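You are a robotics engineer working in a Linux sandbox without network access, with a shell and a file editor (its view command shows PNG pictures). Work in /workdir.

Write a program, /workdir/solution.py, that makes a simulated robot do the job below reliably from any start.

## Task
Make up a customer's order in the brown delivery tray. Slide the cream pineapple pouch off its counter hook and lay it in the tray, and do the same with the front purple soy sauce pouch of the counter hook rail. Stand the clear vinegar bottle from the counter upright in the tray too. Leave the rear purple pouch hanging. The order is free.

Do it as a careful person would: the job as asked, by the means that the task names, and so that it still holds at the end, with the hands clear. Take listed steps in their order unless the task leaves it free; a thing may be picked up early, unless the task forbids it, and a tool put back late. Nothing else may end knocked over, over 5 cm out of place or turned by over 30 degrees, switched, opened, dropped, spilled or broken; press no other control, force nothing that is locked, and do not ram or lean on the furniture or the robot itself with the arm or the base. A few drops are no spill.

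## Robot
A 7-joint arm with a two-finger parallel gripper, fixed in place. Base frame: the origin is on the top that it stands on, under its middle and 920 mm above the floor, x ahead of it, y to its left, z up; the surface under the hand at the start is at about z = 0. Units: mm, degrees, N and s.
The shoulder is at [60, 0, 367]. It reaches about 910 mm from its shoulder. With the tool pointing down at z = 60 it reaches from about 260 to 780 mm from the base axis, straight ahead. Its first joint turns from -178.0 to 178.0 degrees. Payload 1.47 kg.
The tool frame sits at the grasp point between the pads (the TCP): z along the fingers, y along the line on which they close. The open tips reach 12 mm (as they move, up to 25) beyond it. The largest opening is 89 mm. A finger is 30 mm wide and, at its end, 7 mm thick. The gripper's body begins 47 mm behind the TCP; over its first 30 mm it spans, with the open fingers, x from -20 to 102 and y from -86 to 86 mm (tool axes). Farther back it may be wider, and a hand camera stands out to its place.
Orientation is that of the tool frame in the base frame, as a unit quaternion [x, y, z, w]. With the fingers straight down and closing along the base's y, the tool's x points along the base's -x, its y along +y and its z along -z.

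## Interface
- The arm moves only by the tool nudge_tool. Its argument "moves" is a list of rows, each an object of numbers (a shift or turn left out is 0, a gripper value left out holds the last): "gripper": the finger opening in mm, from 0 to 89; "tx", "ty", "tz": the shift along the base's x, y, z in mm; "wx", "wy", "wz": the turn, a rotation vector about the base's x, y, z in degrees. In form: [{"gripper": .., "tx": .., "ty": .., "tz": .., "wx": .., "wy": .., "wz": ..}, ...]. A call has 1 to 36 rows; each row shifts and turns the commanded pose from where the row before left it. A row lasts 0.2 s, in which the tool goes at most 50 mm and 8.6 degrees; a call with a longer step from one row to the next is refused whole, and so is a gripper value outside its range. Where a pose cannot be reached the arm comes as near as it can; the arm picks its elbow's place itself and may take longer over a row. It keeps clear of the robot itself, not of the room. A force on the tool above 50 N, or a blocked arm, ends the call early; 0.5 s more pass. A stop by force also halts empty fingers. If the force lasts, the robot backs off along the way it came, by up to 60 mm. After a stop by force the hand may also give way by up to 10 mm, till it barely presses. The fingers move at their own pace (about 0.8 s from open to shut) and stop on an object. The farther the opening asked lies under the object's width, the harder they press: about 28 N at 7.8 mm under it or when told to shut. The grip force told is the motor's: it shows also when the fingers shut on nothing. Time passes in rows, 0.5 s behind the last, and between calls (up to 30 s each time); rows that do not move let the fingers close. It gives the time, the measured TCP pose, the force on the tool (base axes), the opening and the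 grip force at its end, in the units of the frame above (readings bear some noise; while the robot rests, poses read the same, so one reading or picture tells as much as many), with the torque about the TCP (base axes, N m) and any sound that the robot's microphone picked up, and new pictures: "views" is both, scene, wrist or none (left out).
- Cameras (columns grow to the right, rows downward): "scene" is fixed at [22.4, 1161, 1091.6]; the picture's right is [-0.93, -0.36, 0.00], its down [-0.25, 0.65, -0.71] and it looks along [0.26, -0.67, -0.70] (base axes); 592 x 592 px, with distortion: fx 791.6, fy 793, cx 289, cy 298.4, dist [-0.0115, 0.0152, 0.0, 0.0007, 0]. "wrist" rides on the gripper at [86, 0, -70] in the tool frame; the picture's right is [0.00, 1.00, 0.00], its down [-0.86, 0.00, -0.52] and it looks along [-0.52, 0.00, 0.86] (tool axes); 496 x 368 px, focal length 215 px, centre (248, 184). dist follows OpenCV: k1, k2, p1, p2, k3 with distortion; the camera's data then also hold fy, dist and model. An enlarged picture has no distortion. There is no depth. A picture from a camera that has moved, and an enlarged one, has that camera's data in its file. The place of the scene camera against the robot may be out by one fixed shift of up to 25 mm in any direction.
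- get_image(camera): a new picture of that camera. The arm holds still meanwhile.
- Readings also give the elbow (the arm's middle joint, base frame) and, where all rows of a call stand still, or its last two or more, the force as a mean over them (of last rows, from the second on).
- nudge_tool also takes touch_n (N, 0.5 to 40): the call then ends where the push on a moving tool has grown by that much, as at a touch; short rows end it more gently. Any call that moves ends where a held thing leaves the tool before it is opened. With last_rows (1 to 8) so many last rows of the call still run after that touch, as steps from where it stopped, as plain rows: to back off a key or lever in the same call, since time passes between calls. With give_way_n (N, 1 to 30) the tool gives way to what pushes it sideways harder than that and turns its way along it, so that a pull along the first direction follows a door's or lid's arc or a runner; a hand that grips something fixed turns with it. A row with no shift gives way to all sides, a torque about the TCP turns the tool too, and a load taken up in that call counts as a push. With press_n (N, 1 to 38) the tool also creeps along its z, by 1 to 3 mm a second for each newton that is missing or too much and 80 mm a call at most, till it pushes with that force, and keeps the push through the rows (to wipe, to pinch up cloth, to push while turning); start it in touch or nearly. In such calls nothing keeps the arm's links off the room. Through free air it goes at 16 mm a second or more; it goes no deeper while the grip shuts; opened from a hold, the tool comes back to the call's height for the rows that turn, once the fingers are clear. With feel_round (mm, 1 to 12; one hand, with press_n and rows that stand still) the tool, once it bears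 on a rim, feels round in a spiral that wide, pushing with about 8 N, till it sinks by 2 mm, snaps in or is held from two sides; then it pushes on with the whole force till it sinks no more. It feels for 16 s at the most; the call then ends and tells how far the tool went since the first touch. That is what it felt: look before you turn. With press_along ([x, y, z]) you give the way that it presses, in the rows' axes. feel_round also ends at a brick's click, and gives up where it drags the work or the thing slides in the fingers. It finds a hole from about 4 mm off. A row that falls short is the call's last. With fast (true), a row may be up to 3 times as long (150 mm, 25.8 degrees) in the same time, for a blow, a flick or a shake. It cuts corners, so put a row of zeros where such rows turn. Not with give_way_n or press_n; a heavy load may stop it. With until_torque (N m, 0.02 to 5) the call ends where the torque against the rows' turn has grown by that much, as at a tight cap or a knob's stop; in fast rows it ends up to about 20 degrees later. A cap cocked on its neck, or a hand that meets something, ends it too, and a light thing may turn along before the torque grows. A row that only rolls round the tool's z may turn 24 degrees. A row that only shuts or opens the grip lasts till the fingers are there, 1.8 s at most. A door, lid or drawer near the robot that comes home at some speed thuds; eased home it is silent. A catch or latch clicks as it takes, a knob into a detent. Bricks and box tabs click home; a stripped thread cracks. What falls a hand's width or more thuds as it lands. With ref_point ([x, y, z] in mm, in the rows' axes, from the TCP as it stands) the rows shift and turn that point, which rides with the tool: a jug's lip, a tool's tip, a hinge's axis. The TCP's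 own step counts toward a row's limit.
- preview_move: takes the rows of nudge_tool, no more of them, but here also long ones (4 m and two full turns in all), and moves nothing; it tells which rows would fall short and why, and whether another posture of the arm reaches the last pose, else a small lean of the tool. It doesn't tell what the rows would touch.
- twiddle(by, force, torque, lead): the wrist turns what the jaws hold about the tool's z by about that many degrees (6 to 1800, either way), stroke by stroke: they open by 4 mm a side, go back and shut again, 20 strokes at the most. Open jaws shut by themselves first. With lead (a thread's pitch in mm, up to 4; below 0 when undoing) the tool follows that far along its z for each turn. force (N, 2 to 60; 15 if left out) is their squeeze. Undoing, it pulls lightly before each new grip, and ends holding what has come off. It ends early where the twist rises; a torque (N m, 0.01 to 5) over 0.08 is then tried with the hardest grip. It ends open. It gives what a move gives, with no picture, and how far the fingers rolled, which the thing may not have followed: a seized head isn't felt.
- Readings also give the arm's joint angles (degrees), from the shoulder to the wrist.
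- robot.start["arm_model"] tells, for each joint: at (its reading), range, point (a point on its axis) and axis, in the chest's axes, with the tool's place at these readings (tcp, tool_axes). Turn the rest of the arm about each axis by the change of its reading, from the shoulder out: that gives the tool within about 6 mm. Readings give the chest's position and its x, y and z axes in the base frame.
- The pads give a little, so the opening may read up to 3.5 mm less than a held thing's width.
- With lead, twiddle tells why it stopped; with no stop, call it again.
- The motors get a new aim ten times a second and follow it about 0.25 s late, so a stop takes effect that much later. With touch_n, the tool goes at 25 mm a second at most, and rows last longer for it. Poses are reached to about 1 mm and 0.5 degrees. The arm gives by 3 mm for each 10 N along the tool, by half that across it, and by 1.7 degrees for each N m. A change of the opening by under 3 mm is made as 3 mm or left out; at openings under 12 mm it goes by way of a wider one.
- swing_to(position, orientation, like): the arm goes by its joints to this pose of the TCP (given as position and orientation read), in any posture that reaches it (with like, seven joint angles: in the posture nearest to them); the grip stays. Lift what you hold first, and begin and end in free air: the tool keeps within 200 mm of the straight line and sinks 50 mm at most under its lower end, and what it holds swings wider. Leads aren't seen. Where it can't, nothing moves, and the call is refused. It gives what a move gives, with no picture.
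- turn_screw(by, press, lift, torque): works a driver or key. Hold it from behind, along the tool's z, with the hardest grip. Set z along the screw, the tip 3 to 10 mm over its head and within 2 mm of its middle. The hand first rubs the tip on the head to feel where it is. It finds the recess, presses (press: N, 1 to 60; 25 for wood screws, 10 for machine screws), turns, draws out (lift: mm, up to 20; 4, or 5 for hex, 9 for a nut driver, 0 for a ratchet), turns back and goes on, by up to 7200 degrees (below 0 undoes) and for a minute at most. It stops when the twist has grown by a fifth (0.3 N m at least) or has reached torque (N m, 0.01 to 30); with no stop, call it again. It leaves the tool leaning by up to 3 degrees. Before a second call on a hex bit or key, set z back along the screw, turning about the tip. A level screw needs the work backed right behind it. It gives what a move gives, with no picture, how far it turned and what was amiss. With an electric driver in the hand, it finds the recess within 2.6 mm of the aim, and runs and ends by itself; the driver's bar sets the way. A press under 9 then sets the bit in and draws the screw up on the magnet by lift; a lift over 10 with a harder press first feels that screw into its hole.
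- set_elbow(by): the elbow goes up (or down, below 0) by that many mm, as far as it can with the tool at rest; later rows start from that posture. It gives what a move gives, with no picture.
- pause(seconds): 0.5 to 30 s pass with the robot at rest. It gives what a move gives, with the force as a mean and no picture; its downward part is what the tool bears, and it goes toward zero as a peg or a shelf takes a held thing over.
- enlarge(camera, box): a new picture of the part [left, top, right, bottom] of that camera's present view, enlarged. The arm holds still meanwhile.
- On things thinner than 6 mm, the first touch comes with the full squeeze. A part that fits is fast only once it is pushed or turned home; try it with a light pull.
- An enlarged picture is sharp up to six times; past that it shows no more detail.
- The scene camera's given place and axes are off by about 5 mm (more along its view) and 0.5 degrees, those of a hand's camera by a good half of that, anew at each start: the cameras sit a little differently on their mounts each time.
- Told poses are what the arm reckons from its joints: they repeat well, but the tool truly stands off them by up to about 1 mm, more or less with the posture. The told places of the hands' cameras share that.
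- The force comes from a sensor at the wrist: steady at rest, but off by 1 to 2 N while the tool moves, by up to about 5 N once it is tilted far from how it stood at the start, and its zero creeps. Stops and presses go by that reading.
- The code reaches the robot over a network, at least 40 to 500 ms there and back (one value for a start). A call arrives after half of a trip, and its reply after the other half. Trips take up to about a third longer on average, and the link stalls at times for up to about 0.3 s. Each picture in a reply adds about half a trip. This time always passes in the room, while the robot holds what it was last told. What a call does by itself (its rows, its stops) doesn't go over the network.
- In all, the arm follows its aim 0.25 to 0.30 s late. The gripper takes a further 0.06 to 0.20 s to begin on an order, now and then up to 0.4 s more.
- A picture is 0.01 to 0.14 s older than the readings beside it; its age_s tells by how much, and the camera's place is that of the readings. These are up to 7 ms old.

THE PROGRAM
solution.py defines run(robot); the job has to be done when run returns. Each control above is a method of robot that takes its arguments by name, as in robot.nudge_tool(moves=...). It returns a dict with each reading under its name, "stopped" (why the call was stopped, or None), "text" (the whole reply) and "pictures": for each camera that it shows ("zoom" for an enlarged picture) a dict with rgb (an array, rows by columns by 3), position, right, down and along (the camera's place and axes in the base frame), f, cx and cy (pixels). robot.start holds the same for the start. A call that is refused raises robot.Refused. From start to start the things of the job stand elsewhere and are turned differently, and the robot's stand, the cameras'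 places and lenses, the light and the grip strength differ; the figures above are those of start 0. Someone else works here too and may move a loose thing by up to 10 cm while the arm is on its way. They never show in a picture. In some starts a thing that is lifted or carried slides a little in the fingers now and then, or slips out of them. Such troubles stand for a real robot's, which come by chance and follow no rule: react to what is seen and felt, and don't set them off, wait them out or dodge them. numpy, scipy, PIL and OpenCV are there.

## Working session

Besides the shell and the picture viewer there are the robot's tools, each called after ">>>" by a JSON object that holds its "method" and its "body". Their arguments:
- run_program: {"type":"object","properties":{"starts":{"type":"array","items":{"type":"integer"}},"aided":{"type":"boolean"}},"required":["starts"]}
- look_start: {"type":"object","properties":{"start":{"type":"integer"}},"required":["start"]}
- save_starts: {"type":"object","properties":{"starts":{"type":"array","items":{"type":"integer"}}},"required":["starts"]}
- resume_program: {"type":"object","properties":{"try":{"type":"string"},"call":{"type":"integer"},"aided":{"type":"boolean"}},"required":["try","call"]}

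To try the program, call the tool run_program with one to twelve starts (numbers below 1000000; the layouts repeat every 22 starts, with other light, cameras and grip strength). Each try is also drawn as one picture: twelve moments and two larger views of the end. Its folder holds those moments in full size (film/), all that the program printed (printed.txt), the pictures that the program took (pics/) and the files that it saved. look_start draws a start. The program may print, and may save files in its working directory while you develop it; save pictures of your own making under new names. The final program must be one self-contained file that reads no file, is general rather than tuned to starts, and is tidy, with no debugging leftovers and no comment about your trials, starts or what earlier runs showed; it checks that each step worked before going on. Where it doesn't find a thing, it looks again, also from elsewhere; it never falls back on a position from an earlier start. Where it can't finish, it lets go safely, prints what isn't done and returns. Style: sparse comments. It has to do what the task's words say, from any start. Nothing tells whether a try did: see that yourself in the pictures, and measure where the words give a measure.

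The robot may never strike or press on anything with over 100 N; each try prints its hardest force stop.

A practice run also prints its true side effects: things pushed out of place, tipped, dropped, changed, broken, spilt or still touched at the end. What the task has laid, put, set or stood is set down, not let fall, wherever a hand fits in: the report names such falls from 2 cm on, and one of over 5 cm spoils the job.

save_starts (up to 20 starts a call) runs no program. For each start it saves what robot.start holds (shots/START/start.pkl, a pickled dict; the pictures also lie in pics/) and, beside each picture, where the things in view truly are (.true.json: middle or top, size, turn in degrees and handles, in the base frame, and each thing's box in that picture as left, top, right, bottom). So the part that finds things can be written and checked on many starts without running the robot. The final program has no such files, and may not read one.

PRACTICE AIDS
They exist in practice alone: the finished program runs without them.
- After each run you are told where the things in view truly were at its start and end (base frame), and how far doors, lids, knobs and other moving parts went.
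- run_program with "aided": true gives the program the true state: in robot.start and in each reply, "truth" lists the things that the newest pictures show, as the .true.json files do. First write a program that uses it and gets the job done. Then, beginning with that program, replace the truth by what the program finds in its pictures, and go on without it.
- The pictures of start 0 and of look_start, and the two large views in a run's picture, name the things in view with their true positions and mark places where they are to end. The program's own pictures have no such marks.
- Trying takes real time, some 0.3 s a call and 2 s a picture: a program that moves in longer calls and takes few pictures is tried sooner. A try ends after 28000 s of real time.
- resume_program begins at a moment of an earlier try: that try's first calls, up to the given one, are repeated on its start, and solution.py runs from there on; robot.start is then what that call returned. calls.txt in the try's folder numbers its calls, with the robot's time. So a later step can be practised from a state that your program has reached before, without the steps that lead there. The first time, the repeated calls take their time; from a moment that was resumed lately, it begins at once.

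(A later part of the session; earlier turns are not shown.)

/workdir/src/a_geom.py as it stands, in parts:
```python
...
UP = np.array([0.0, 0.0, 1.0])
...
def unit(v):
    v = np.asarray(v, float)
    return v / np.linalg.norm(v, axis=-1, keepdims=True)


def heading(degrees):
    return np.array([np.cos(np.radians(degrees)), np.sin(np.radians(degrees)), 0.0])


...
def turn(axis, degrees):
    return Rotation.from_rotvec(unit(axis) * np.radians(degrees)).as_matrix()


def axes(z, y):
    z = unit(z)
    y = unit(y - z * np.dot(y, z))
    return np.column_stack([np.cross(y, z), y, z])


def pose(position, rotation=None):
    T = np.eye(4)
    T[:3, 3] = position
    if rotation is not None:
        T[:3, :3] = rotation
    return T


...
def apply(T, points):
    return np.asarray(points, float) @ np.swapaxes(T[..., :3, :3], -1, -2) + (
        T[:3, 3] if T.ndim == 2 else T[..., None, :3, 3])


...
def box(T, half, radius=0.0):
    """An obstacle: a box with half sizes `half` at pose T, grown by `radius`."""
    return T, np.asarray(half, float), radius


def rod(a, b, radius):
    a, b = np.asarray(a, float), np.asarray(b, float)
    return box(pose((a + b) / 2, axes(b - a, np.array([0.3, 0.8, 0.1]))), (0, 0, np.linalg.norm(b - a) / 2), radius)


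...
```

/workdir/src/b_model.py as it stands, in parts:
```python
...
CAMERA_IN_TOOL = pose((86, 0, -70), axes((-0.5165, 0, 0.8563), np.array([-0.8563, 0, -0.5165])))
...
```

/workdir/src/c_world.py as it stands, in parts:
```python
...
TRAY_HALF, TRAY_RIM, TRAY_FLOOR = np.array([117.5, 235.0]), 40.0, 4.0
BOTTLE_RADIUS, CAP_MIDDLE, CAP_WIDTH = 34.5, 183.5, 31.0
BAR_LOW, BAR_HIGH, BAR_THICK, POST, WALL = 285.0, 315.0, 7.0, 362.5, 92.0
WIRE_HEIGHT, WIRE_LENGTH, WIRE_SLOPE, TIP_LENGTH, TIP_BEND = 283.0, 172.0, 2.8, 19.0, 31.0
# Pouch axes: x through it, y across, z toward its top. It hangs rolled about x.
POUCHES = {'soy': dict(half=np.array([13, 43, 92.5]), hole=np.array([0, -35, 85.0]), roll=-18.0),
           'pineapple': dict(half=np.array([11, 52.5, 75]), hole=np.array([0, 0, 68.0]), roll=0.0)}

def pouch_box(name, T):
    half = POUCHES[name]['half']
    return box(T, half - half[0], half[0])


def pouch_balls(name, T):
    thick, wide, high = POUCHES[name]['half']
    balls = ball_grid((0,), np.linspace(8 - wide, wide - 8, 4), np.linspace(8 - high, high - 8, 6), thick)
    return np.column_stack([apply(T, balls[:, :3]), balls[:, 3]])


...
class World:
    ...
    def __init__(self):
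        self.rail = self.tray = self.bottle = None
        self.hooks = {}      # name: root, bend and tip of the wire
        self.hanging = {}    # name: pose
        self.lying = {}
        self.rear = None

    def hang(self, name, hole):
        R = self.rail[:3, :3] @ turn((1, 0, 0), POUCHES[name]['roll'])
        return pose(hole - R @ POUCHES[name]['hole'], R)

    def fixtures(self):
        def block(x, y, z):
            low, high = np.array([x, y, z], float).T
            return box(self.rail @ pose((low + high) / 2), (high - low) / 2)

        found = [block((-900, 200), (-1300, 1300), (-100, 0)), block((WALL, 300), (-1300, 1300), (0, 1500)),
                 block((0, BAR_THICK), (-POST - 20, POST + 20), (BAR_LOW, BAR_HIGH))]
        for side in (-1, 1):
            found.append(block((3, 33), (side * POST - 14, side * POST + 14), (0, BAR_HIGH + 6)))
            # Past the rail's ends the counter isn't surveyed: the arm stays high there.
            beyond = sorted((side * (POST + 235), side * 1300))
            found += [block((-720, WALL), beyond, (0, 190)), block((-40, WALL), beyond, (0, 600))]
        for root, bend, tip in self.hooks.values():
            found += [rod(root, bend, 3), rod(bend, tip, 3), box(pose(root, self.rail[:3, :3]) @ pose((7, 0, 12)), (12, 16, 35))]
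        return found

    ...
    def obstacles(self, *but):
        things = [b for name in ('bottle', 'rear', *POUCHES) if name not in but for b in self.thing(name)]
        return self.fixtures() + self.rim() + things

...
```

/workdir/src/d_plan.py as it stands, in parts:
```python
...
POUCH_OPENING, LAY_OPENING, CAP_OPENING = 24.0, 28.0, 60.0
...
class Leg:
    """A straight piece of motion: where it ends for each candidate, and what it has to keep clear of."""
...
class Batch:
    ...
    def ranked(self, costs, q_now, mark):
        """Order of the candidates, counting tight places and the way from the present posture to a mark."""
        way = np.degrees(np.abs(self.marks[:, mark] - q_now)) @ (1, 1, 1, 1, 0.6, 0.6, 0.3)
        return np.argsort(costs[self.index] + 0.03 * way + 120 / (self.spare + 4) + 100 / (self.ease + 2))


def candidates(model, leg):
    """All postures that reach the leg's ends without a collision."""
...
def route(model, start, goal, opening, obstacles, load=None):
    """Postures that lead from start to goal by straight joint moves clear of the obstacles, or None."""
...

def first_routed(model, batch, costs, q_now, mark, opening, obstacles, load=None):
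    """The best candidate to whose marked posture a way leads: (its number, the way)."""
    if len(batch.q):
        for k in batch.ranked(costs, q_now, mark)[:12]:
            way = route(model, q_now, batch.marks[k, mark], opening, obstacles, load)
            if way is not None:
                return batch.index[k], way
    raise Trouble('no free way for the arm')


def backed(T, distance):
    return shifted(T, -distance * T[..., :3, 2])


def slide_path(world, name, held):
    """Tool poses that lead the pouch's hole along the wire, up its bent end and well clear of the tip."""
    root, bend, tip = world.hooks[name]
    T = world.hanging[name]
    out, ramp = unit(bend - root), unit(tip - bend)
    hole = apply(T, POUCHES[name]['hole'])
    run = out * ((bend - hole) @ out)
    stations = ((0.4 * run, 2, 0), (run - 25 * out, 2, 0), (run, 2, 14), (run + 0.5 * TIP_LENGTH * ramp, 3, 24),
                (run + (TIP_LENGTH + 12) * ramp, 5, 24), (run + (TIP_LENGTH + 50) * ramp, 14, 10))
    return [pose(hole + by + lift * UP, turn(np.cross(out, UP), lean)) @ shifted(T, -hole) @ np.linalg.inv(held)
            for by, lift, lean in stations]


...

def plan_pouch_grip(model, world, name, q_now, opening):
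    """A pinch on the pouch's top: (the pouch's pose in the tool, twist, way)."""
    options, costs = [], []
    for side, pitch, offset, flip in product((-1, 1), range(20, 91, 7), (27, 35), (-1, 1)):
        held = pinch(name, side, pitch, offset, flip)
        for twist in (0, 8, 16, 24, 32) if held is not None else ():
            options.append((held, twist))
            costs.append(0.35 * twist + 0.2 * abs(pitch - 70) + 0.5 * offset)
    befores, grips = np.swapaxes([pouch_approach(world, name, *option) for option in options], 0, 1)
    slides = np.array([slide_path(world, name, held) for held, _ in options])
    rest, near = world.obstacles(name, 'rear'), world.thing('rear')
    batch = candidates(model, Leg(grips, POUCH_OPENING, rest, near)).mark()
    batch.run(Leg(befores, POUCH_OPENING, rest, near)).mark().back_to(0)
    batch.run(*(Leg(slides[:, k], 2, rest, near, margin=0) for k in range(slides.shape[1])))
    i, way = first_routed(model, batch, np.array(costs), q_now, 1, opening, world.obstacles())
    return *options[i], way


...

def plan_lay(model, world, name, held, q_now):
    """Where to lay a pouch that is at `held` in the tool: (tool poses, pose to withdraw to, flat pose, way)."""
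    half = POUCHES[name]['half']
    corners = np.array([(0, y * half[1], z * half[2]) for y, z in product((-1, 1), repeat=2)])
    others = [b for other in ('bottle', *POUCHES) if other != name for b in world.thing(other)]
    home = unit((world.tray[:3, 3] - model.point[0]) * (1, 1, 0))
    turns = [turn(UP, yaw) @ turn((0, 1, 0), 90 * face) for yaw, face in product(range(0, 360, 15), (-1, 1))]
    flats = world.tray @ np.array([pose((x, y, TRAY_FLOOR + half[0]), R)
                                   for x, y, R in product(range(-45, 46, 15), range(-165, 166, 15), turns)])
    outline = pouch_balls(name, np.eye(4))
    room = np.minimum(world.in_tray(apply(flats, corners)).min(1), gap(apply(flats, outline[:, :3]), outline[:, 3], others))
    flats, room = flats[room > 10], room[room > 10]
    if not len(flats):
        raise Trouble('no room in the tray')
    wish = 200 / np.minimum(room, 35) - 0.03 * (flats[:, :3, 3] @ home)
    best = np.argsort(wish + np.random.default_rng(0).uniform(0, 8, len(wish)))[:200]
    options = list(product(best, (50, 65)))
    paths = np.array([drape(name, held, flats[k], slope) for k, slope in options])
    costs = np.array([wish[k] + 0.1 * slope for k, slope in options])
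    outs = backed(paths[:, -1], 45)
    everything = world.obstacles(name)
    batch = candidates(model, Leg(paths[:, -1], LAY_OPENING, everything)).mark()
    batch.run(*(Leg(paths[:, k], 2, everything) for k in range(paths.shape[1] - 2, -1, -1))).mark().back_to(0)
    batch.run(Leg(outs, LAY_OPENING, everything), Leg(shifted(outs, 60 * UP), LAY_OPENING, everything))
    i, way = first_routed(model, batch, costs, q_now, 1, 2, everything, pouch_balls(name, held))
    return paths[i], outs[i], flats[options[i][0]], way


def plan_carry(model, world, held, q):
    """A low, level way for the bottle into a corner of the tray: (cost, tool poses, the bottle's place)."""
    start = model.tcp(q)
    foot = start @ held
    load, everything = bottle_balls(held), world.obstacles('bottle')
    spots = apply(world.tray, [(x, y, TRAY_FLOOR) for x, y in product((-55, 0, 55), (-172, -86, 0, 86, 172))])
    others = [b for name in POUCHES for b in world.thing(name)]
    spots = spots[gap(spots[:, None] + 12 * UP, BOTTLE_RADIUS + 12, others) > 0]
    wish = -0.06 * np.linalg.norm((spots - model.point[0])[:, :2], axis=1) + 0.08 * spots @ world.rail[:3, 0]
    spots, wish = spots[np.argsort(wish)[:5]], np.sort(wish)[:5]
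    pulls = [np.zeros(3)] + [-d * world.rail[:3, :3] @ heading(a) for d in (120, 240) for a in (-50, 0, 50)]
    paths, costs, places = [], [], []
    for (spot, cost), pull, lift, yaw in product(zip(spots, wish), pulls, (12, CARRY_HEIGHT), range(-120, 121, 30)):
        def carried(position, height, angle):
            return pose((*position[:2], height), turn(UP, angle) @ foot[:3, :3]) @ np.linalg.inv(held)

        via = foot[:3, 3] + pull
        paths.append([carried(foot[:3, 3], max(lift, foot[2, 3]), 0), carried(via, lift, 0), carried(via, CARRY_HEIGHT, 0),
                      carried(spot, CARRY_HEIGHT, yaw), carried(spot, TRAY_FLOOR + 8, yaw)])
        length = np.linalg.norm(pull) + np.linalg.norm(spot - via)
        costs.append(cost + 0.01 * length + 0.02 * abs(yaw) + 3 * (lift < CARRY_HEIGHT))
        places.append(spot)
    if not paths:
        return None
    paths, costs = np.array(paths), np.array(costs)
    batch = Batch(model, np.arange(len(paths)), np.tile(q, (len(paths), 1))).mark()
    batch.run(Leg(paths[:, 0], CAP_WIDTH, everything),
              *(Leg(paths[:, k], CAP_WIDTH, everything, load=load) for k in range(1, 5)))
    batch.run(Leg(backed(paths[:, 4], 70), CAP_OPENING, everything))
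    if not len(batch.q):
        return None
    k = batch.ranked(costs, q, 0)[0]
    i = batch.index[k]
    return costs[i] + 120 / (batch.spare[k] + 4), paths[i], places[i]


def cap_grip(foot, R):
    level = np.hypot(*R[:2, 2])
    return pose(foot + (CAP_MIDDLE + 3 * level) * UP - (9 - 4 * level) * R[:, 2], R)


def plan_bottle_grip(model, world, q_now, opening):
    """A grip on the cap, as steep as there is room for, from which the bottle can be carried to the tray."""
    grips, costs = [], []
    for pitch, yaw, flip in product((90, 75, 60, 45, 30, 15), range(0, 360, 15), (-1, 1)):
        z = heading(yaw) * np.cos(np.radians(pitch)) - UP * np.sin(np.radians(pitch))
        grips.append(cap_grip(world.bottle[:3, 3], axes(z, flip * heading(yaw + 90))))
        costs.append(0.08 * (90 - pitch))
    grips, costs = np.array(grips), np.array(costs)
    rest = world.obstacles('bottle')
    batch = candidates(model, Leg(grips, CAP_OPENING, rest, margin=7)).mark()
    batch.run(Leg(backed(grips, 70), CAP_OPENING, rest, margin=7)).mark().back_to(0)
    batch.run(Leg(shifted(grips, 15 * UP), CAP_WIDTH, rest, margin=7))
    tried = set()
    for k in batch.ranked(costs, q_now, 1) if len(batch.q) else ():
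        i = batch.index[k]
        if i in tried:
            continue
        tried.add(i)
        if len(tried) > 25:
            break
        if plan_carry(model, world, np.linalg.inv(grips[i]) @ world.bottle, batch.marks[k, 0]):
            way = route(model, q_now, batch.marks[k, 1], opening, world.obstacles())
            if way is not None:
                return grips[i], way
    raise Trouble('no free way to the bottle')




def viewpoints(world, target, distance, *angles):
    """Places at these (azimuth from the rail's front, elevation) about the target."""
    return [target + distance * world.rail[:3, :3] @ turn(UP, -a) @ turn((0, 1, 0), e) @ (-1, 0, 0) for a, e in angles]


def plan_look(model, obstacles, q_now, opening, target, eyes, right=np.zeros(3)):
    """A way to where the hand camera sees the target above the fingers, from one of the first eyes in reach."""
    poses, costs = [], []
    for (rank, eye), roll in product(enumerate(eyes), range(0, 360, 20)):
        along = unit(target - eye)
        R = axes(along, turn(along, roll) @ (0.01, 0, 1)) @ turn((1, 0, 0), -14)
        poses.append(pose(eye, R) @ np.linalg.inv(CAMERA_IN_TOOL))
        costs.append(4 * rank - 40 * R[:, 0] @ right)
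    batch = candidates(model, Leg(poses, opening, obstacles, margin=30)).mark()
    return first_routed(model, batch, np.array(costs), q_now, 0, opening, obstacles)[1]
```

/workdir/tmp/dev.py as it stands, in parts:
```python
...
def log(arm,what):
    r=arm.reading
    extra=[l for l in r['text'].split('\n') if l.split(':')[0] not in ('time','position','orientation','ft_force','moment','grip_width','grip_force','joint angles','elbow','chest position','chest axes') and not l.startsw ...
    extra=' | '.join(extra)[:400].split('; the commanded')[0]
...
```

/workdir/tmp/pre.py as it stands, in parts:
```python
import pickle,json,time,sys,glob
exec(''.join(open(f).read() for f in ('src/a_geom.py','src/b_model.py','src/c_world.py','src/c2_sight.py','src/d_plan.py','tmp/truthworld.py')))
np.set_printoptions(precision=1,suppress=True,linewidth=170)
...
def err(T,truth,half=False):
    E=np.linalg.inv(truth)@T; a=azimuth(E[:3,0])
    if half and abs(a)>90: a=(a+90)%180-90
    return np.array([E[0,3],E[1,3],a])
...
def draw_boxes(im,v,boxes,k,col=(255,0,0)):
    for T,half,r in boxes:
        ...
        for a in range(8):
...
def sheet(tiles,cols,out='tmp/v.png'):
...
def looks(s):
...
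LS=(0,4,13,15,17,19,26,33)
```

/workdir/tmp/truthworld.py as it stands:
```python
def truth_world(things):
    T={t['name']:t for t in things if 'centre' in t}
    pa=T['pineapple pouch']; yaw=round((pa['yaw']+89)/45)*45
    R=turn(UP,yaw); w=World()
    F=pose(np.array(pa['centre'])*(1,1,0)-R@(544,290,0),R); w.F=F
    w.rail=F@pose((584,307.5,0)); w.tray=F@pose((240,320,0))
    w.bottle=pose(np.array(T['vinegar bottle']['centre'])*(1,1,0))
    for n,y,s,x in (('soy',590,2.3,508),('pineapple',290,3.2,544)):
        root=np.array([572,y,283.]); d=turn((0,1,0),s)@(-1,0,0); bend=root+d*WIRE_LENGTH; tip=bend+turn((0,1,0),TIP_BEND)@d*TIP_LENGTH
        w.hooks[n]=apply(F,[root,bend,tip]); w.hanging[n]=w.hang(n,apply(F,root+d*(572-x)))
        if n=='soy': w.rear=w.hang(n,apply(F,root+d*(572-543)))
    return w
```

```bash
cd /workdir && python3 - <<'E'
import re
# ---- world
p='src/c_world.py'; s=open(p).read()
s=s.replace("""WIRE_HEIGHT, WIRE_LENGTH, WIRE_SLOPE, TIP_LENGTH, TIP_BEND = 283.0, 172.0, 2.8, 19.0, 31.0
""","""# A hook's root, bend and tip, from the spot on the counter under its root.
WIRE = np.array([(0, 0, 283), (-172, 0, 291.4), (-187.8, 0, 302)], float)
HOOK_STAND_OFF, POUCH_PITCH = 12.0, 35.0
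""")
s=s.replace('''def pouch_box(name, T):''','''def on_hook(name, out):
    """The pose, in its hook's axes, of a pouch that hangs `out` mm from the root."""
    R = turn((1, 0, 0), POUCHES[name]['roll'])
    return pose(WIRE[0] + out * unit(WIRE[1] - WIRE[0]) - R @ POUCHES[name]['hole'], R)


def pouch_box(name, T):''')
s=s.replace("""        self.rail = self.tray = self.bottle = None
        self.hooks = {}      # name: root, bend and tip of the wire
        self.hanging = {}    # name: pose
        self.lying = {}
        self.rear = None

    def hang(self, name, hole):
        R = self.rail[:3, :3] @ turn((1, 0, 0), POUCHES[name]['roll'])
        return pose(hole - R @ POUCHES[name]['hole'], R)
""","""        self.rail = self.tray = self.bottle = self.rear = None
        self.hooks, self.hanging, self.lying = {}, {}, {}
""")
s=s.replace("""        for root, bend, tip in self.hooks.values():
            found += [rod(root, bend, 3), rod(bend, tip, 3), box(pose(root, self.rail[:3, :3]) @ pose((7, 0, 12)), (12, 16, 35))]
""","""        for hook in self.hooks.values():
            root, bend, tip = apply(hook, WIRE)
            found += [rod(root, bend, 3), rod(bend, tip, 3), box(hook @ pose(WIRE[0] + (7, 0, 12)), (12, 16, 35))]
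        if len(self.hooks) < len(POUCHES):
            found.append(block((-230, 0), (-POST, POST), (0, WIRE[2, 2])))
""")
open(p,'w').write(s.rstrip('\n')+'\n\n\n')
# ---- plan
p='src/d_plan.py'; s=open(p).read()
s=s.replace("    root, bend, tip = world.hooks[name]\n","    root, bend, tip = apply(world.hooks[name], WIRE)\n")
s=s.replace("out, ramp = unit(bend - root), unit(tip - bend)","out, end = unit(bend - root), tip - bend")
s=s.replace("(run + 0.5 * TIP_LENGTH * ramp, 3, 24)","(run + end / 2, 3, 24)").replace("(run + (TIP_LENGTH + 12) * ramp, 5, 24), (run + (TIP_LENGTH + 50) * ramp, 14, 10))","(run + end + 12 * unit(end), 5, 24), (run + end + 50 * unit(end), 14, 10))")
i=s.index('def first_routed'); j=s.index('def backed')
s=s[:i]+'''def routed(arm, batch, costs, mark, opening, obstacles, load=None, fits=lambda k: True):
    """Yields the best candidates to whose marked posture a way leads from where the arm is: (number, way)."""
    seen = set()
    for k in batch.ranked(costs, arm.q, mark) if len(batch.q) else ():
        if batch.index[k] not in seen and len(seen) < 25:
            seen.add(batch.index[k])
            way = route(arm.model, arm.q, batch.marks[k, mark], opening, obstacles, load) if fits(k) else None
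            if way is not None:
                yield batch.index[k], way


'''+s[j:]
s=s.replace('''def plan_pouch_grip(model, world, name, q_now, opening):
    """A pinch on the pouch's top: (the pouch's pose in the tool, twist, way)."""''','''def plan_pouch_grip(arm, world, name):
    """Yields pinches on a hanging pouch's top: (way, grip, the poses that slide it off, its pose in the tool)."""''')
s=s.replace("batch = candidates(model, Leg(grips, POUCH_OPENING","batch = candidates(arm.model, Leg(grips, POUCH_OPENING")
s=s.replace("""    i, way = first_routed(model, batch, np.array(costs), q_now, 1, opening, world.obstacles())
    return *options[i], way""","""    for i, way in routed(arm, batch, np.array(costs), 1, POUCH_OPENING, world.obstacles()):
        yield way, grips[i], slides[i], options[i][0]""")
s=s.replace('''def plan_lay(model, world, name, held, q_now):
    """Where to lay a pouch that is at `held` in the tool: (tool poses, pose to withdraw to, flat pose, way)."""''','''def plan_lay(arm, world, name, held):
    """Yields ways to lay a pouch that is at `held` in the tool: (way, tool poses, the pouch's last pose)."""''')
s=s.replace("world.tray[:3, 3] - model.point[0]) * (1, 1, 0))\n    turns","world.tray[:3, 3] - arm.model.point[0]) * (1, 1, 0))\n    turns")
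s=s.replace("batch = candidates(model, Leg(paths[:, -1]","batch = candidates(arm.model, Leg(paths[:, -1]")
s=s.replace("""    i, way = first_routed(model, batch, costs, q_now, 1, 2, everything, pouch_balls(name, held))
    return paths[i], outs[i], flats[options[i][0]], way""","""    for i, way in routed(arm, batch, costs, 1, 2, everything, pouch_balls(name, held)):
        yield way, paths[i], flats[options[i][0]]""")
s=s.replace('''"""A low, level way for the bottle into a corner of the tray: (cost, tool poses, the bottle's place)."""''','''"""Low, level ways for the bottle into the tray as lists of tool poses, the best first."""''')
s=s.replace("paths, costs, places = [], [], []","paths, costs = [], []").replace("        places.append(spot)\n","")
s=s.replace("    if not paths:\n        return None","    if not paths:\n        return []")
i=s.index("    if not len(batch.q):\n        return None\n    k = batch.ranked"); j=s.index('def cap_grip')
s=s[:i]+"    return list(paths[batch.index[batch.ranked(costs, q, 0)[:8]]])\n\n\n"+s[j:]
s=s.replace('''def plan_bottle_grip(model, world, q_now, opening):
    """A grip on the cap, as steep as there is room for, from which the bottle can be carried to the tray."""''','''def plan_bottle_grip(arm, world):
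    """Yields grips on the cap, as steep as there is room for, from which the bottle can be carried: (way, grip)."""''')
s=s.replace("batch = candidates(model, Leg(grips, CAP_OPENING","batch = candidates(arm.model, Leg(grips, CAP_OPENING")
i=s.index("    tried = set()\n"); j=s.index('def viewpoints')
s=s[:i]+'''
    def can_carry(k):
        return plan_carry(arm.model, world, np.linalg.inv(grips[batch.index[k]]) @ world.bottle, batch.marks[k, 0])

    for i, way in routed(arm, batch, costs, 1, CAP_OPENING, world.obstacles(), fits=can_carry):
        yield way, grips[i]


'''+s[j:]
s=s.replace('''def plan_look(model, obstacles, q_now, opening, target, eyes, right=np.zeros(3)):
    """A way to where the hand camera sees the target above the fingers, from one of the first eyes in reach."""''','''def plan_look(arm, obstacles, target, eyes, right):
    """Yields ways to where the hand camera sees the target above the fingers, from the first eyes in reach."""''')
i=s.index("    batch = candidates(model, Leg(poses, opening")
s=s[:i]+'''    batch = candidates(arm.model, Leg(poses, arm.width, obstacles, margin=30)).mark()
    for _, way in routed(arm, batch, np.array(costs), 0, arm.width, obstacles):
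        yield way


'''
open(p,'w').write(s)
E
cat > src/c2_sight.py <<'E'
# ---------------------------------------------------------------- seeing

CAP_RIMS = np.array([CAP_WIDTH / 2 * heading(a) + z * UP for a, z in product(range(0, 360, 20), (-8.5, 8.5))])
SEEN = dict(rail=0.18, tray=0.25, cap=0.5, pouch=0.4, wire=0.18)


def ramp(value, zero, one):
    return np.clip((value - zero) / (one - zero), 0, 1)


def white_balance(rgb):
    """Gains that give the picture's greyish parts the counter's warm grey."""
    usable = rgb[(rgb.max(2) > 60) & (rgb.max(2) < 245)][::5]
    gain = np.ones(3)
    for _ in range(4):
        tint = usable * gain / (usable * gain).max(1, keepdims=True)
        greys = tint[tint.min(1) > 0.68]
        if len(greys) > 400:
            gain *= (1, 0.93, 0.865) / np.median(greys, 0)
    return gain / gain.min()


def colour_maps(rgb):
    """How well each pixel fits the colours of the things."""
    hue, sat, value = cv2.split(cv2.cvtColor(rgb / 259, cv2.COLOR_RGB2HSV))
    hue, light = (hue + 60) % 360 - 60, value / np.percentile(value, 60)

    def hues(low, high, soft=4):
        return ramp(hue, low - soft, low) * ramp(hue, high + soft, high)

    green = cv2.GaussianBlur(np.log(rgb) @ np.float32([-0.6, 1, -0.4]), (0, 0), 0.8)
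    ridges = cv2.morphologyEx(np.log(rgb.min(2)), cv2.MORPH_TOPHAT, np.ones((9, 9), np.uint8))
    red_to_blue, blue_to_green = rgb[..., 0] / rgb[..., 2], rgb[..., 2] / rgb[..., 1]
    vivid = ramp(sat, 0.58, 0.72)
    return {'rail': ramp(green, 0.01, 0.06) * ramp(light, 0.95, 0.7) * ramp(red_to_blue, 1.55, 1.35),
            'tray': hues(21, 39) * ramp(sat, 0.33, 0.42) * ramp(sat, 0.85, 0.75),
            'cap': (hues(44 - 5 * vivid, 66) * ramp(sat + 0.25 * ramp(value, 0.85, 0.97), 0.38, 0.5)
                    * ramp(light + 0.3 * vivid, 0.5, 0.7)),
            'soy': ramp(green, -0.05, -0.14) * ramp(blue_to_green, 0.74, 0.84) * ramp(red_to_blue, 1.0, 1.15),
            'pineapple': hues(2, 17) * ramp(sat, 0.38, 0.5) * ramp(light, 0.4, 0.6),
            'cream': hues(31, 70, 8) * ramp(sat, 0.18, 0.28),
            'dark': ramp(np.log(value), 0, -3),
            'wire': ramp(ridges, 0.03, 0.5) * ramp(sat, 0.35, 0.2)}


class View:
    def __init__(self, picture, gain=None):
        self.camera = pose(picture['position'], np.column_stack([picture[k] for k in ('right', 'down', 'along')]))
        self.focal = np.array([picture['f'], picture.get('fy', picture['f'])])
        self.centre = np.array([picture['cx'], picture['cy']]) - 0.5
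        rgb = np.ascontiguousarray(picture['rgb'])
        if picture.get('dist') is not None:
            K = np.array([[self.focal[0], 0, self.centre[0]], [0, self.focal[1], self.centre[1]], [0, 0, 1]])
            rgb = cv2.undistort(rgb, K, np.array(picture['dist'], float))
        rgb = cv2.GaussianBlur(rgb.astype(np.float32), (0, 0), 0.7) + 4
        self.gain = white_balance(rgb) if gain is None else gain
        self.maps, self.blurred = colour_maps(np.minimum(rgb * self.gain, 259).astype(np.float32)), {}

    def project(self, points):
        local = (points - self.camera[:3, 3]) @ self.camera[:3, :3]
        return self.centre + self.focal * local[..., :2] / np.maximum(local[..., 2:], 1e-3)

    def on_plane(self, pixel, height):
        ray = self.camera[:3, :3] @ (*((pixel - self.centre) / self.focal), 1)
        return self.camera[:3, 3] + ray * (height - self.camera[2, 3]) / min(ray[2], -1e-3)

    def sample(self, colour, points, blur):
        """The colour map's values where the points appear; nan outside the picture."""
        if (colour, blur) not in self.blurred:
            self.blurred[colour, blur] = cv2.GaussianBlur(self.maps[colour], (0, 0), blur)
        pixels = np.moveaxis(self.project(points)[..., ::-1], -1, 0)
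        return ndimage.map_coordinates(self.blurred[colour, blur], pixels, order=1, cval=np.nan)


# A pattern is a list of parts (view, colour, points that show the colour, points that don't), in a thing's axes.

def pairs(view, colour, points, *offsets):
    points = np.asarray(points, float)
    return view, colour, np.vstack([points] * len(offsets)), np.vstack([points + by for by in offsets])


def outline(view, colour, T, corners, *margins):
    """The colour shows just inside the outline of a convex thing at about T, and not just outside."""
    eye = apply(np.linalg.inv(T), view.camera[:3, 3])
    rays = unit(corners - eye) @ axes(corners.mean(0) - eye, np.array([0.3, 0.8, 0.1]))
    ring = corners[cv2.convexHull(np.float32(rays[:, :2] / (1 + rays[:, 2:])), returnPoints=False)[:, 0]]
    on, off = [], []
    for (a, b), margin in product(zip(ring, np.roll(ring, -1, 0)), margins):
        out = unit(np.cross(b - a, a - eye))
        out *= margin * np.sign(out @ (a - corners.mean(0)))
        edge = np.linspace(a, b, int(np.linalg.norm(b - a) / np.ptp(corners, axis=0).max() * 10) + 3)[1:-1]
        on.append(edge - out)
        off.append(edge + out)
    return view, colour, np.vstack(on), np.vstack(off)


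def contrast(pattern, T, blur=0.8):
    """How well the pattern fits at the poses T, from -1 to 1."""
    return np.mean([np.nan_to_num(view.sample(colour, apply(T, on), blur) - view.sample(colour, apply(T, off), blur)).mean(-1)
                    for view, colour, on, off in pattern], 0)


def search(score, centre, span, count=1500):
    """The best values within the span about the centre, and their score."""
    rng = np.random.default_rng(0)
    centre, span = np.asarray(centre, float), np.asarray(span, float)
    pool = centre + span * rng.uniform(-1, 1, (count, len(span)))
    step = 1.5 * span / count ** (1 / np.count_nonzero(span))
    for _ in range(9):
        marks = np.concatenate([score(pool[k:k + 4000]) for k in range(0, len(pool), 4000)])
        best = pool[np.argsort(-marks)[:20]]
        moved = np.repeat(best, 15, 0) + step * rng.normal(size=(300, len(span)))
        pool, step = np.vstack([best, np.clip(moved, centre - span, centre + span)]), 0.65 * step
    return best[0], marks.max()


def level_poses(values):
    """Poses on the counter from rows of x, y and yaw."""
    values = np.asarray(values, float)
    T = pose(values * (1, 1, 0))
    T[..., :3, :3] = Rotation.from_rotvec(np.radians(values[..., 2:]) * UP).as_matrix()
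    return T


def refine(pattern, T, span, blur=0.8, count=1500):
    """The pose within a span of x, y and yaw about T where the pattern fits best, and how well."""
    values, mark = search(lambda v: contrast(pattern, T @ level_poses(v), blur), (0, 0, 0), span, count)
    return T @ level_poses(values), mark


def corners_of(xs, ys, zs):
    return np.array(list(product(xs, ys, zs)), float)


def mount_error(views):
    """The shift, in its own axes, that puts the hand camera where it sees the wide open fingers as it does."""
    fingers = [apply(np.linalg.inv(CAMERA_IN_TOOL), corners_of((-14, 14), (44.5 * side, 51 * side), (-22, 11)))
               for side in (-1, 1)]
    patterns = [[outline(view, 'dark', view.camera, finger, 0.8) for finger in fingers] for view in views]
    return pose(search(lambda by: sum(contrast(pattern, view.camera @ pose(-by)) for view, pattern in zip(views, patterns)),
                       (0, 0, 0), (7, 7, 7), 4000)[0])


def rail_pattern(views, margin):
    bar = [(BAR_THICK / 2, y, (BAR_LOW + BAR_HIGH) / 2) for y in np.linspace(-POST, POST, 14)]
    posts = [(17, side * POST, z) for side, z in product((-1, 1), range(50, 251, 50))]
    return ([pairs(view, 'rail', bar, *(0.7 * margin * corners_of((-1, 1), (0,), (-1, 1)))) for view in views]
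            + [pairs(view, 'rail', posts, *(margin * heading(a) for a in range(0, 360, 90))) for view in views])


def find_rail(views):
    def placed(v):
        return level_poses(v * (0, 0, 1)) @ level_poses(v * (1, 1, 0))

    pattern = rail_pattern(views, 90)
    values, _ = search(lambda v: contrast(pattern, placed(v), 7), (600, 0, 0), (350, 700, 180), 60000)
    return follow_rail(views, placed(values))


def follow_rail(views, T):
    T, _ = refine(rail_pattern(views, 50), T, (70, 70, 8), 3)
    return refine(rail_pattern(views, 26), T, (20, 20, 3), 1.5)


def fit_rail(views, T):
    parts = [corners_of((0, BAR_THICK), (0, y * 1.03), (BAR_LOW, BAR_HIGH)) for y in (-POST, POST)]
    parts += [corners_of((6, 31), (y - 12.5, y + 12.5), (30, BAR_LOW)) for y in (-POST, POST)]
    T, _ = refine([outline(view, 'rail', T, part, 4, 9) for view, part in product(views, parts)], T, (20, 20, 3), 1.5)
    return refine([outline(view, 'dark', T, part, 2, 4) for view, part in product(views, parts)], T, (10, 10, 1.5))[0]


def tray_pattern(view, T, *margins):
    x, y = TRAY_HALF
    return [outline(view, 'tray', T, corners_of((-x, x), (-y, y), (0, TRAY_RIM)), *margins)]


def find_tray(views):
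    x, y = TRAY_HALF - 50
    edges = [(np.linspace((side * x, -y, 20), (side * x, y, 20), 8), (side * 100, 0, 0)) for side in (-1, 1)]
    edges += [(np.linspace((-x, side * y, 20), (x, side * y, 20), 5), (0, side * 100, 0)) for side in (-1, 1)]
    pattern = [pairs(view, 'tray', *edge) for view, edge in product(views, edges)]
    T, _ = refine(pattern, pose((100, 0, 0)), (800, 900, 90), 5, 30000)
    return max((fit_tray(view, T, 50) for view in views), key=lambda fit: fit[1])


def fit_tray(view, T, reach):
    T, _ = refine(tray_pattern(view, T, 12, 30), T, (reach, reach, reach / 4), 2, 6000)
    return refine(tray_pattern(view, T, 3, 7), T, (20, 20, 4))


def cap_pattern(view, cap):
    pixel = np.linalg.norm(cap - view.camera[:3, 3]) / view.focal[0]
    return [outline(view, 'cap', pose(cap), CAP_RIMS, 1.5 * pixel, 3 * pixel)]


def find_cap(view, height, near, reach):
    """The middle of a yellow cap that stands at this height within reach of `near`, or None."""
    mask = cv2.morphologyEx((view.maps['cap'] > 0.4).astype(np.uint8), cv2.MORPH_CLOSE, np.ones((3, 3), np.uint8))
    best, found = SEEN['cap'], None
    for contour in cv2.findContours(mask, cv2.RETR_EXTERNAL, cv2.CHAIN_APPROX_SIMPLE)[0]:
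        m = cv2.moments(cv2.convexHull(contour))
        if m['m00'] < 20:
            continue
        cap = view.on_plane(np.array([m['m10'], m['m01']]) / m['m00'], height)
        expected = cv2.contourArea(cv2.convexHull(np.float32(view.project(cap + CAP_RIMS))))
        if np.linalg.norm((cap - near)[:2]) < reach and 0.45 * expected < m['m00'] < 1.7 * expected:
            T, mark = refine(cap_pattern(view, cap), pose(cap), (10, 10, 0), count=300)
            if mark > best:
                best, found = mark, T[:3, 3]
    return found


def print_pattern(views, name, T, margin):
    """The print on the front of a pouch at T: the soy's purple and cream halves, the pineapple's orange top."""
    across = np.array([0, margin, 0])
    if name == 'soy':
        seam = np.array([(-12 + max(z, 0) ** 2 / 750, 4, z) for z in range(-50, 81, 10)])
        parts = [('soy', seam + across, seam - across), ('cream', seam - across, seam + across)]
    else:
        band = np.array([(-1, y, 65) for y in range(-45, 46, 10)])
        ends = corners_of((-1,), (-1, 1), range(58, 73, 3))
        below = band - (2, 0, 12 + margin)
        parts = [('pineapple', band, below), ('cream', below, band), ('pineapple', band, band + (10 + margin) * UP),
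                 ('pineapple', ends * (1, 51 - margin, 1), ends * (1, 54 + margin, 1))]
    return [(view, colour, apply(T, on), apply(T, off)) for view, (colour, on, off) in product(views, parts)]


def find_hook(view, rail, name):
    """Roughly where a pouch hangs on the rail: (its hook's pose, how far out it hangs), or None."""
    middle = rail @ pose((-HOOK_STAND_OFF, 0, 0))
    T, mark = refine(print_pattern([view], name, on_hook(name, 85), 12), middle, (80, POST, 0), 1.5, 5000)
    x, y, _ = apply(np.linalg.inv(middle), T[:3, 3])
    return (middle @ pose((0, y, 0)), 85 - x) if mark > SEEN['pouch'] else None


def fit_hook(views, hook, out, span):
    shaft, end = np.linspace(WIRE[0] + out * unit(WIRE[1] - WIRE[0]), WIRE[1], 14), np.linspace(WIRE[1], WIRE[2], 5)[:-1]
    around = [(0, 5, 0), (0, -5, 0), (0, 0, 5), (0, 0, -5)]
    pattern = [pairs(view, 'wire', np.vstack([shaft, end, end]), *around) for view in views]
    return refine(pattern, refine(pattern, hook, span, 1.5, 3000)[0], (4, 3, 1))


def fit_pouch(views, hook, name, least, most):
    """How far out on its hook the pouch hangs, and how well that fits."""
    def score(outs):
        return contrast(pattern, hook @ pose(outs * unit(WIRE[1] - WIRE[0])), 1.5)

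    pattern = [part for margin in (3, 7) for part in print_pattern(views, name, on_hook(name, 0), margin)]
    (out,), mark = search(score, [(least + most) / 2], [(most - least) / 2], 100)
    return out, mark


E
python3 - <<'E'
p='/workdir/src/a_geom.py'; s=open(p).read()
s=s.replace("""    T = np.eye(4)
    T[:3, 3] = position
    if rotation is not None:
        T[:3, :3] = rotation
""","""    T = np.zeros(np.shape(position)[:-1] + (4, 4)) + np.eye(4)
    T[..., :3, 3] = position
    if rotation is not None:
        T[..., :3, :3] = rotation
""")
open(p,'w').write(s)
p='/workdir/tmp/truthworld.py'; s=open(p).read()
i=s.index("    for n,y,s,x in")
s=s[:i]+"""    for n,y,x in (('soy',590,508),('pineapple',290,544)):
        w.hooks[n]=F@pose((572,y,0)); w.hanging[n]=w.hooks[n]@on_hook(n,572-x)
    w.rear=w.hooks['soy']@on_hook('soy',29)
    return w
"""
open(p,'w').write(s)
E
cat > tmp/s9.py <<'E'
exec(open('tmp/pre.py').read())
for s in LS:
    pics,w,first=looks(s); t0=time.process_time()
    sc=View(first['scene']); r,m1=find_rail([sc]); t,m2=find_tray([sc])
    ov=View(pics['over']); MO=mount_error([View(first['wrist']),ov]); ov.camera=ov.camera@MO
    def V(k):
        v=View(pics[k],ov.gain); v.camera=v.camera@MO; return v
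    r,mr=follow_rail([ov],r); t,mt=fit_tray(ov,t,60); r1=fit_rail([ov],r)
    r2=fit_rail([ov,V('soy-1'),V('pineapple-1')],r1)
    print(s,MO[:3,3],'rail',round(m1,2),round(mr,2),err(r1,w.rail),err(r2,w.rail),'tray',round(m2,2),round(mt,2),err(t,w.tray,1))
    for n in POUCHES:
        H,out=find_hook(ov,r1,n); H,m=fit_hook([ov],H,out,(12,35,3)); e0=err(H,w.hooks[n])
        vs=[V(k) for k in pics if k.startswith(n)]
        H,m2=fit_hook(vs,H,out,(12,12,3)); o,m3=fit_pouch(vs[-1:],H,n,10,165)
        print('   ',n,e0,round(m,2),err(H,w.hooks[n]),round(m2,2),'pouch',err(H@on_hook(n,o),w.hanging[n]),round(m3,2))
    true=apply(w.bottle,CAP_MIDDLE*UP); print('    cap',*[ (lambda c: None if c is None else c-true)(find_cap(v,CAP_MIDDLE,true,800)) for v in (sc,ov,V('cap'))],end=' ')
    v=V('cap2'); pt=cap_pattern(v,true); by,m=search(lambda b:contrast(pt,pose(true+b@v.camera[:3,:2].T)),(0,0),(15,15)); print(by,round(m,2),round(time.process_time()-t0,1))
E
python3 tmp/s9.py
```

```text
0 [-3.3  1.4  1.4] rail 0.5 0.34 [-1.5 10.3 -1.1] [ 1.5 16.4  0.3] tray 0.76 0.71 [ 2.9 -0.7 -0.2]
    soy [4.8 0.1 0.2] 0.4 [2.1 2.4 0.4] 0.49 pouch [-0.1  1.8  0.4] 0.54
    pineapple [3.5 0.5 0.1] 0.34 [ 4.8  1.3 -0.5] 0.47 pouch [ 4.8  1.5 -0.5] 0.72
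    cap [ 16.6 -20.5  -0. ] [5.2 0.2 0. ] [ 1.6 -1.7 -0. ] [-0.8  1.9] 0.69 3.1
4 [-1.8 -1.9  2.3] rail 0.59 0.37 [-4.5 -0.7  0.4] [-5.8  9.3 -1. ] tray 0.72 0.8 [-1.   0.4  0.1]
    soy [-0.2 -4.1 -1.4] 0.37 [ 4.1 -0.9 -0.4] 0.64 pouch [ 2.3 -0.5 -0.3] 0.52
    pineapple [ 0.5 -0.2 -0. ] 0.33 [ 3.8  0.5 -0. ] 0.59 pouch [ 0.6  0.5 -0. ] 0.75
    cap [ 2.1 -0.8  0. ] [-3.2 -0.2  0. ] [-1.2 -1.   0. ] [-1.2  0.7] 0.91 2.8
13 [0.6 3.3 4.7] rail 0.43 0.31 [  2.9 -12.5   1. ] [  2.8 -13.4   0.9] tray 0.68 0.75 [ 2.6 -2.7 -0. ]
    soy [ 1.9 -4.5 -1.5] 0.3 [4.4 2.2 0.6] 0.47 pouch [0.8 1.4 0.6] 0.5
    pineapple [ 1.2 -1.4  0.1] 0.29 [ 3.4  0.2 -0.8] 0.53 pouch [ 5.9  0.5 -0.8] 0.71
    cap [-19.8 -55.    0. ] [ 2.7 -3.1  0. ] [-2.4 -2.4  0. ] [-0.8  1.4] 0.88 2.9
15 [0.1 0.  3.2] rail 0.49 0.38 [-0.6 14.2 -1.8] [-2.1 11.9 -0.9] tray 0.8 0.79 [3.6 1.5 0.1]
    soy [5.  1.7 0.2] 0.42 [ 4.2  2.2 -0.5] 0.67 pouch [ 4.2  2.6 -0.5] 0.54
    pineapple [3.5 1.7 0.2] 0.29 [ 6.7 -3.2 -1.9] 0.28 pouch [ 1.1 -2.1 -1.9] 0.74
    cap [ 17.5 -11.4   0. ] [5.3 3.7 0. ] [ 3.3 -0.2  0. ] [0.3 1.2] 0.93 3.0
17 [1.7 2.  1.7] rail 0.51 0.31 [-5.3 -5.1  0.9] [-5.2 -8.   1.4] tray 0.87 0.67 [ 0.  -3.   0.1]
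    soy [ 2.  -3.2  0.4] 0.42 [ 0.6 -3.7 -1.4] 0.69 pouch [-0.1 -2.1 -1.3] 0.55
    pineapple [ 0.6 -1.2 -0.1] 0.31 [ 3.9  0.1 -0.4] 0.54 pouch [ 1.   0.3 -0.4] 0.75
    cap [-4.8 15.5  0. ] [-6.6  1.6  0. ] [-2.4  0.5  0. ] [0.9 0.9] 0.72 3.0
19 [ 1.4 -1.2 -1.4] rail 0.49 0.34 [-4.   9.  -1.5] [-5.1  9.8 -0.9] tray 0.76 0.75 [ 2.5 -0.9  0. ]
    soy [ 7.7 -1.9  0.5] 0.33 [3.6 2.8 0.3] 0.57 pouch [1.6 2.4 0.3] 0.52
    pineapple [ 3.8 -0.6  0.1] 0.31 [ 4.5  0.6 -0.7] 0.58 pouch [ 5.   1.  -0.7] 0.78
    cap [  8.4 -32.6   0. ] [ 2.2 -0.1  0. ] [-4.1  1.9  0. ] [ 0.2 -0.5] 0.35 3.2
26 [-3.4 -1.  -5.4] rail 0.36 0.3 [  7.1 -10.6   0.5] [-2.3 -0.2  0.4] tray 0.84 0.78 [ 5.6 -2.   0.1]
    soy [ 9.2 -1.   0.5] 0.37 [25.2 -0.   0.4] 0.34 pouch [ 3.7 -0.9  0.4] 0.52
    pineapple [ 4.5 -2.2 -0.1] 0.35 [ 0.1 -3.6  1.4] 0.31 pouch [-3.2 -4.3  1.4] 0.58
    cap [ 0.6 -0.8  0. ] [4.1 7.1 0. ] [-3.9  1.2  0. ] [-1.5  0.8] 0.9 3.3
33 [-2.   0.8  1.7] rail 0.43 0.37 [-4.9  1.6 -1.2] [-2.5 -3.9  0. ] tray 0.57 0.75 [-2.  -6.6 -0.1]
    soy [ -1.5 -12.9  -2.3] 0.38 [ 4. -9. -2.] 0.57 pouch [ 1.3 -6.3 -1.9] 0.51
    pineapple [-0.7 -4.8 -0.1] 0.33 [ 5.8 -1.9 -0.8] 0.47 pouch [ 1.8 -1.5 -0.8] 0.74
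    cap [-1.7  3.8  0. ] [ 1.6 -4.8  0. ] [ 0.3 -3.3  0. ] [-0.6 -0.6] 0.86 3.0
```

```bash
cd /workdir && cat > tmp/s6.py <<'E'
exec(open('tmp/pre.py').read())
tiles=[]
for s in (0,13):
    pics,w,first=looks(s)
    ov=View(pics['over']); MO=mount_error([View(first['wrist']),ov]); ov.camera=ov.camera@MO
    def V(k):
        v=View(pics[k],ov.gain); v.camera=v.camera@MO; return v
    ks=('over','soy-1','pineapple-1'); views=[V(k) for k in ks]
    parts = [corners_of((0, BAR_THICK), (0, y * 1.03), (BAR_LOW, BAR_HIGH)) for y in (-POST, POST)]
    parts += [corners_of((6, 31), (y - 12.5, y + 12.5), (30, BAR_LOW)) for y in (-POST, POST)]
    r0=follow_rail([ov],w.rail)[0]; r=fit_rail(views,r0); print(err(r0,w.rail),err(r,w.rail))
    for c,mg in (('rail',(4,9)),('dark',(2,4))):
        for T in (w.rail,r): print(c,[int(100*contrast([outline(v,c,T,p,*mg)],T)) for v in views for p in parts])
    for k,v in zip(ks,views):
        im=pics[k]['rgb'].copy(); im[...,1]=np.maximum(im[...,1],v.maps['rail']*160)
        draw_boxes(im,v,[box(r@pose(p.mean(0)),np.ptp(p,axis=0)/2) for p in parts],1,(255,0,0)); tiles.append(im)
sheet(tiles,3)
E
python3 tmp/s6.py
```

```text
[-2.2  5.2 -0.7] [ 1.4 16.2  0.3]
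rail [40, 41, 65, 5, 0, 11, 0, 5, 45, 55, 0, 26]
rail [33, 39, 9, 5, 0, 23, 0, 13, 47, 63, 0, 28]
dark [13, 12, 5, -3, 0, 5, 0, 0, 18, 20, 0, 2]
dark [15, 12, 0, 0, 0, 7, 0, 4, 20, 23, 0, 1]
[ 1.4 -2.7 -0.3] [  2.9 -13.4   0.9]
rail [26, 25, 68, 6, 0, 6, 0, 5, 32, 44, 0, 19]
rail [29, 24, 51, 1, 0, 9, 0, 0, 35, 52, 0, 18]
dark [9, 10, 5, -2, 0, 7, 0, 0, 11, 15, 0, 1]
dark [11, 9, 7, -1, 0, 8, 0, 0, 12, 19, 0, 1]
```

View /workdir/tmp/v.png

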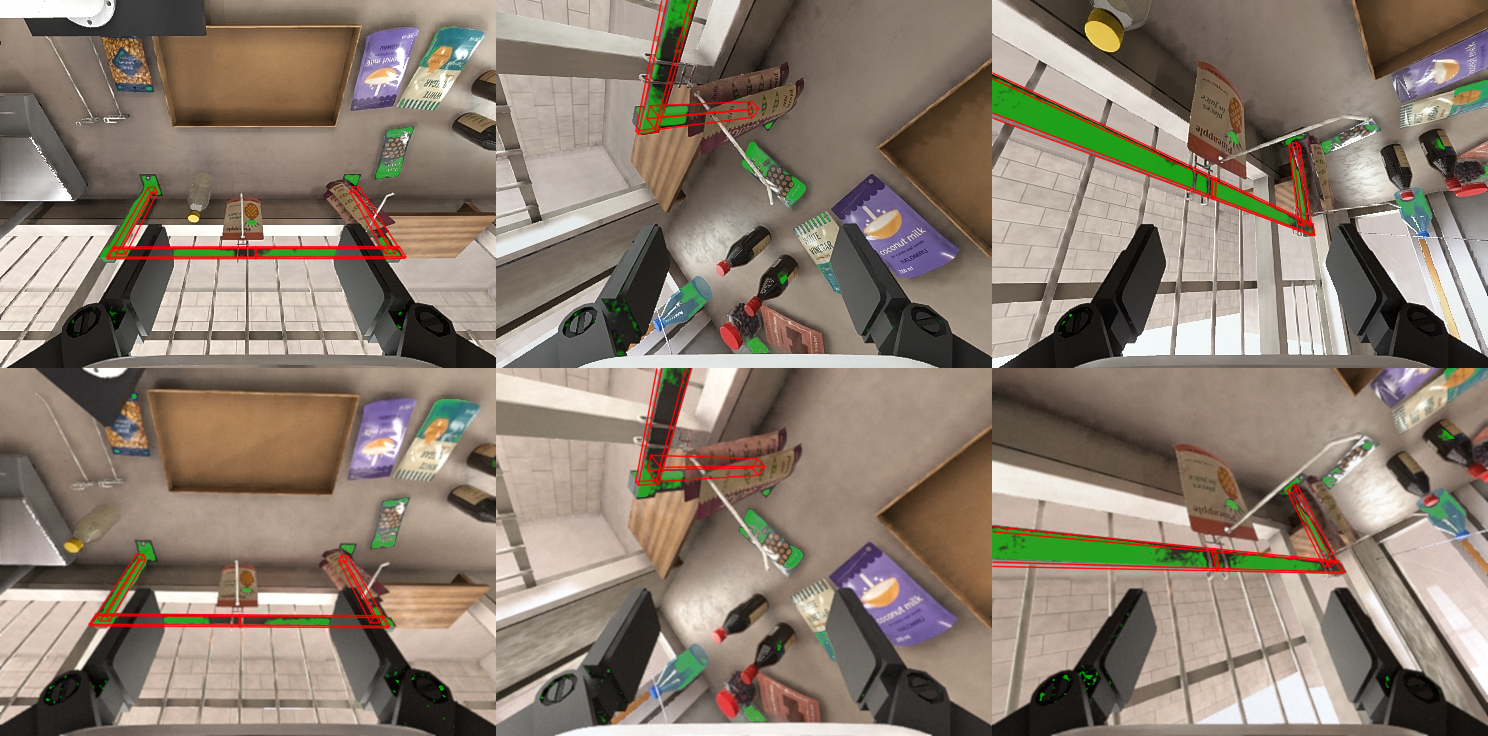

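```bash
cd /workdir && cat > tmp/s6.py <<'E'
exec(open('tmp/pre.py').read())
for s in LS:
    pics,w,first=looks(s)
    ov=View(pics['over']); MO=mount_error([View(first['wrist']),ov]); ov.camera=ov.camera@MO
    def V(k):
        v=View(pics[k],ov.gain); v.camera=v.camera@MO; return v
    ks=('over','soy-1','pineapple1'); views=[V(k) for k in ks]
    parts = [corners_of((0, BAR_THICK), (-POST-12,POST+12), (BAR_LOW, BAR_HIGH))]
    parts += [corners_of((6, 31), (y - 12.5, y + 12.5), (30, BAR_LOW)) for y in (-POST, POST)]
    plates=[corners_of((-22, 58), (y - 25, y + 25), (0, 4)) for y in (-POST, POST)]
    r0=follow_rail([ov],w.rail@level_poses((20,20,2)))[0]; out=[err(r0,w.rail)]
    for vs in (views[:1],views):
      for ps in (parts,parts+plates):
        out.append(err(refine([outline(v,'rail',r0,p,4,9) for v in vs for p in ps],r0,(20,20,3),1.0)[0],w.rail))
    def sc(a):
        return np.array([contrast([outline(ov,'rail',w.rail,corners_of(b[:2],(-POST-b[2],-POST+b[3]),(0,4)),3)],w.rail) for b in a])
    print(s,*out, search(sc,(-20,55,25,25),(15,15,10,10),300)[0] if s<15 else '')
E
python3 tmp/s6.py
```

```text
0 [-2.2  5.3 -0.7] [ 0.3  6.2 -0.7] [-1.1  2.1  0.4] [-3.6  9.3 -0.8] [-6.   3.   0.3] [-20.4  66.6  24.3  25.9]
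4 [-4.3  7.2 -1. ] [-3.9  5.6 -0.7] [-5.4  3.4 -0.1] [-3.7  2.7 -0. ] [-6.   4.3  0.1] [-29.7  62.2  24.6  28. ]
13 [ 1.4 -2.7 -0.3] [-0.7 -0.2 -0.1] [-0.8 -2.   0.4] [-4.7  1.9 -0.1] [-4.2  0.3  0.1] [-20.3  63.1  27.7  21.1]
15 [-3.7 11.4 -0.5] [ 0.  10.  -0.8] [-0.7  5.2  0.3] [-0.9  9.4 -0.6] [-2.5  5.8  0.2] 
17 [-3.  -5.6  0.4] [-3.7  2.7 -0.5] [-6.2 -0.2  0.4] [-5.3  0.7  0.2] [-7.  -0.   0.5] 
19 [-4.4  5.4 -1.3] [-1.6  5.9 -1.3] [-2.9  0.2  0.1] [-3.8  3.2 -0.1] [-5.2  2.6  0. ] 
26 [-0.9  0.3 -0.9] [ 3.6  2.4 -1.2] [ 0.9 -1.8  0.1] [-0.1  3.1 -0.8] [-1.8 -2.   0.1] 
33 [-5.8 -0.5 -1.1] [-3.2 -2.7 -0.5] [-4.4 -6.1  0.3] [-5.3 -2.8 -0.3] [-6.5 -3.8  0.1] 
```

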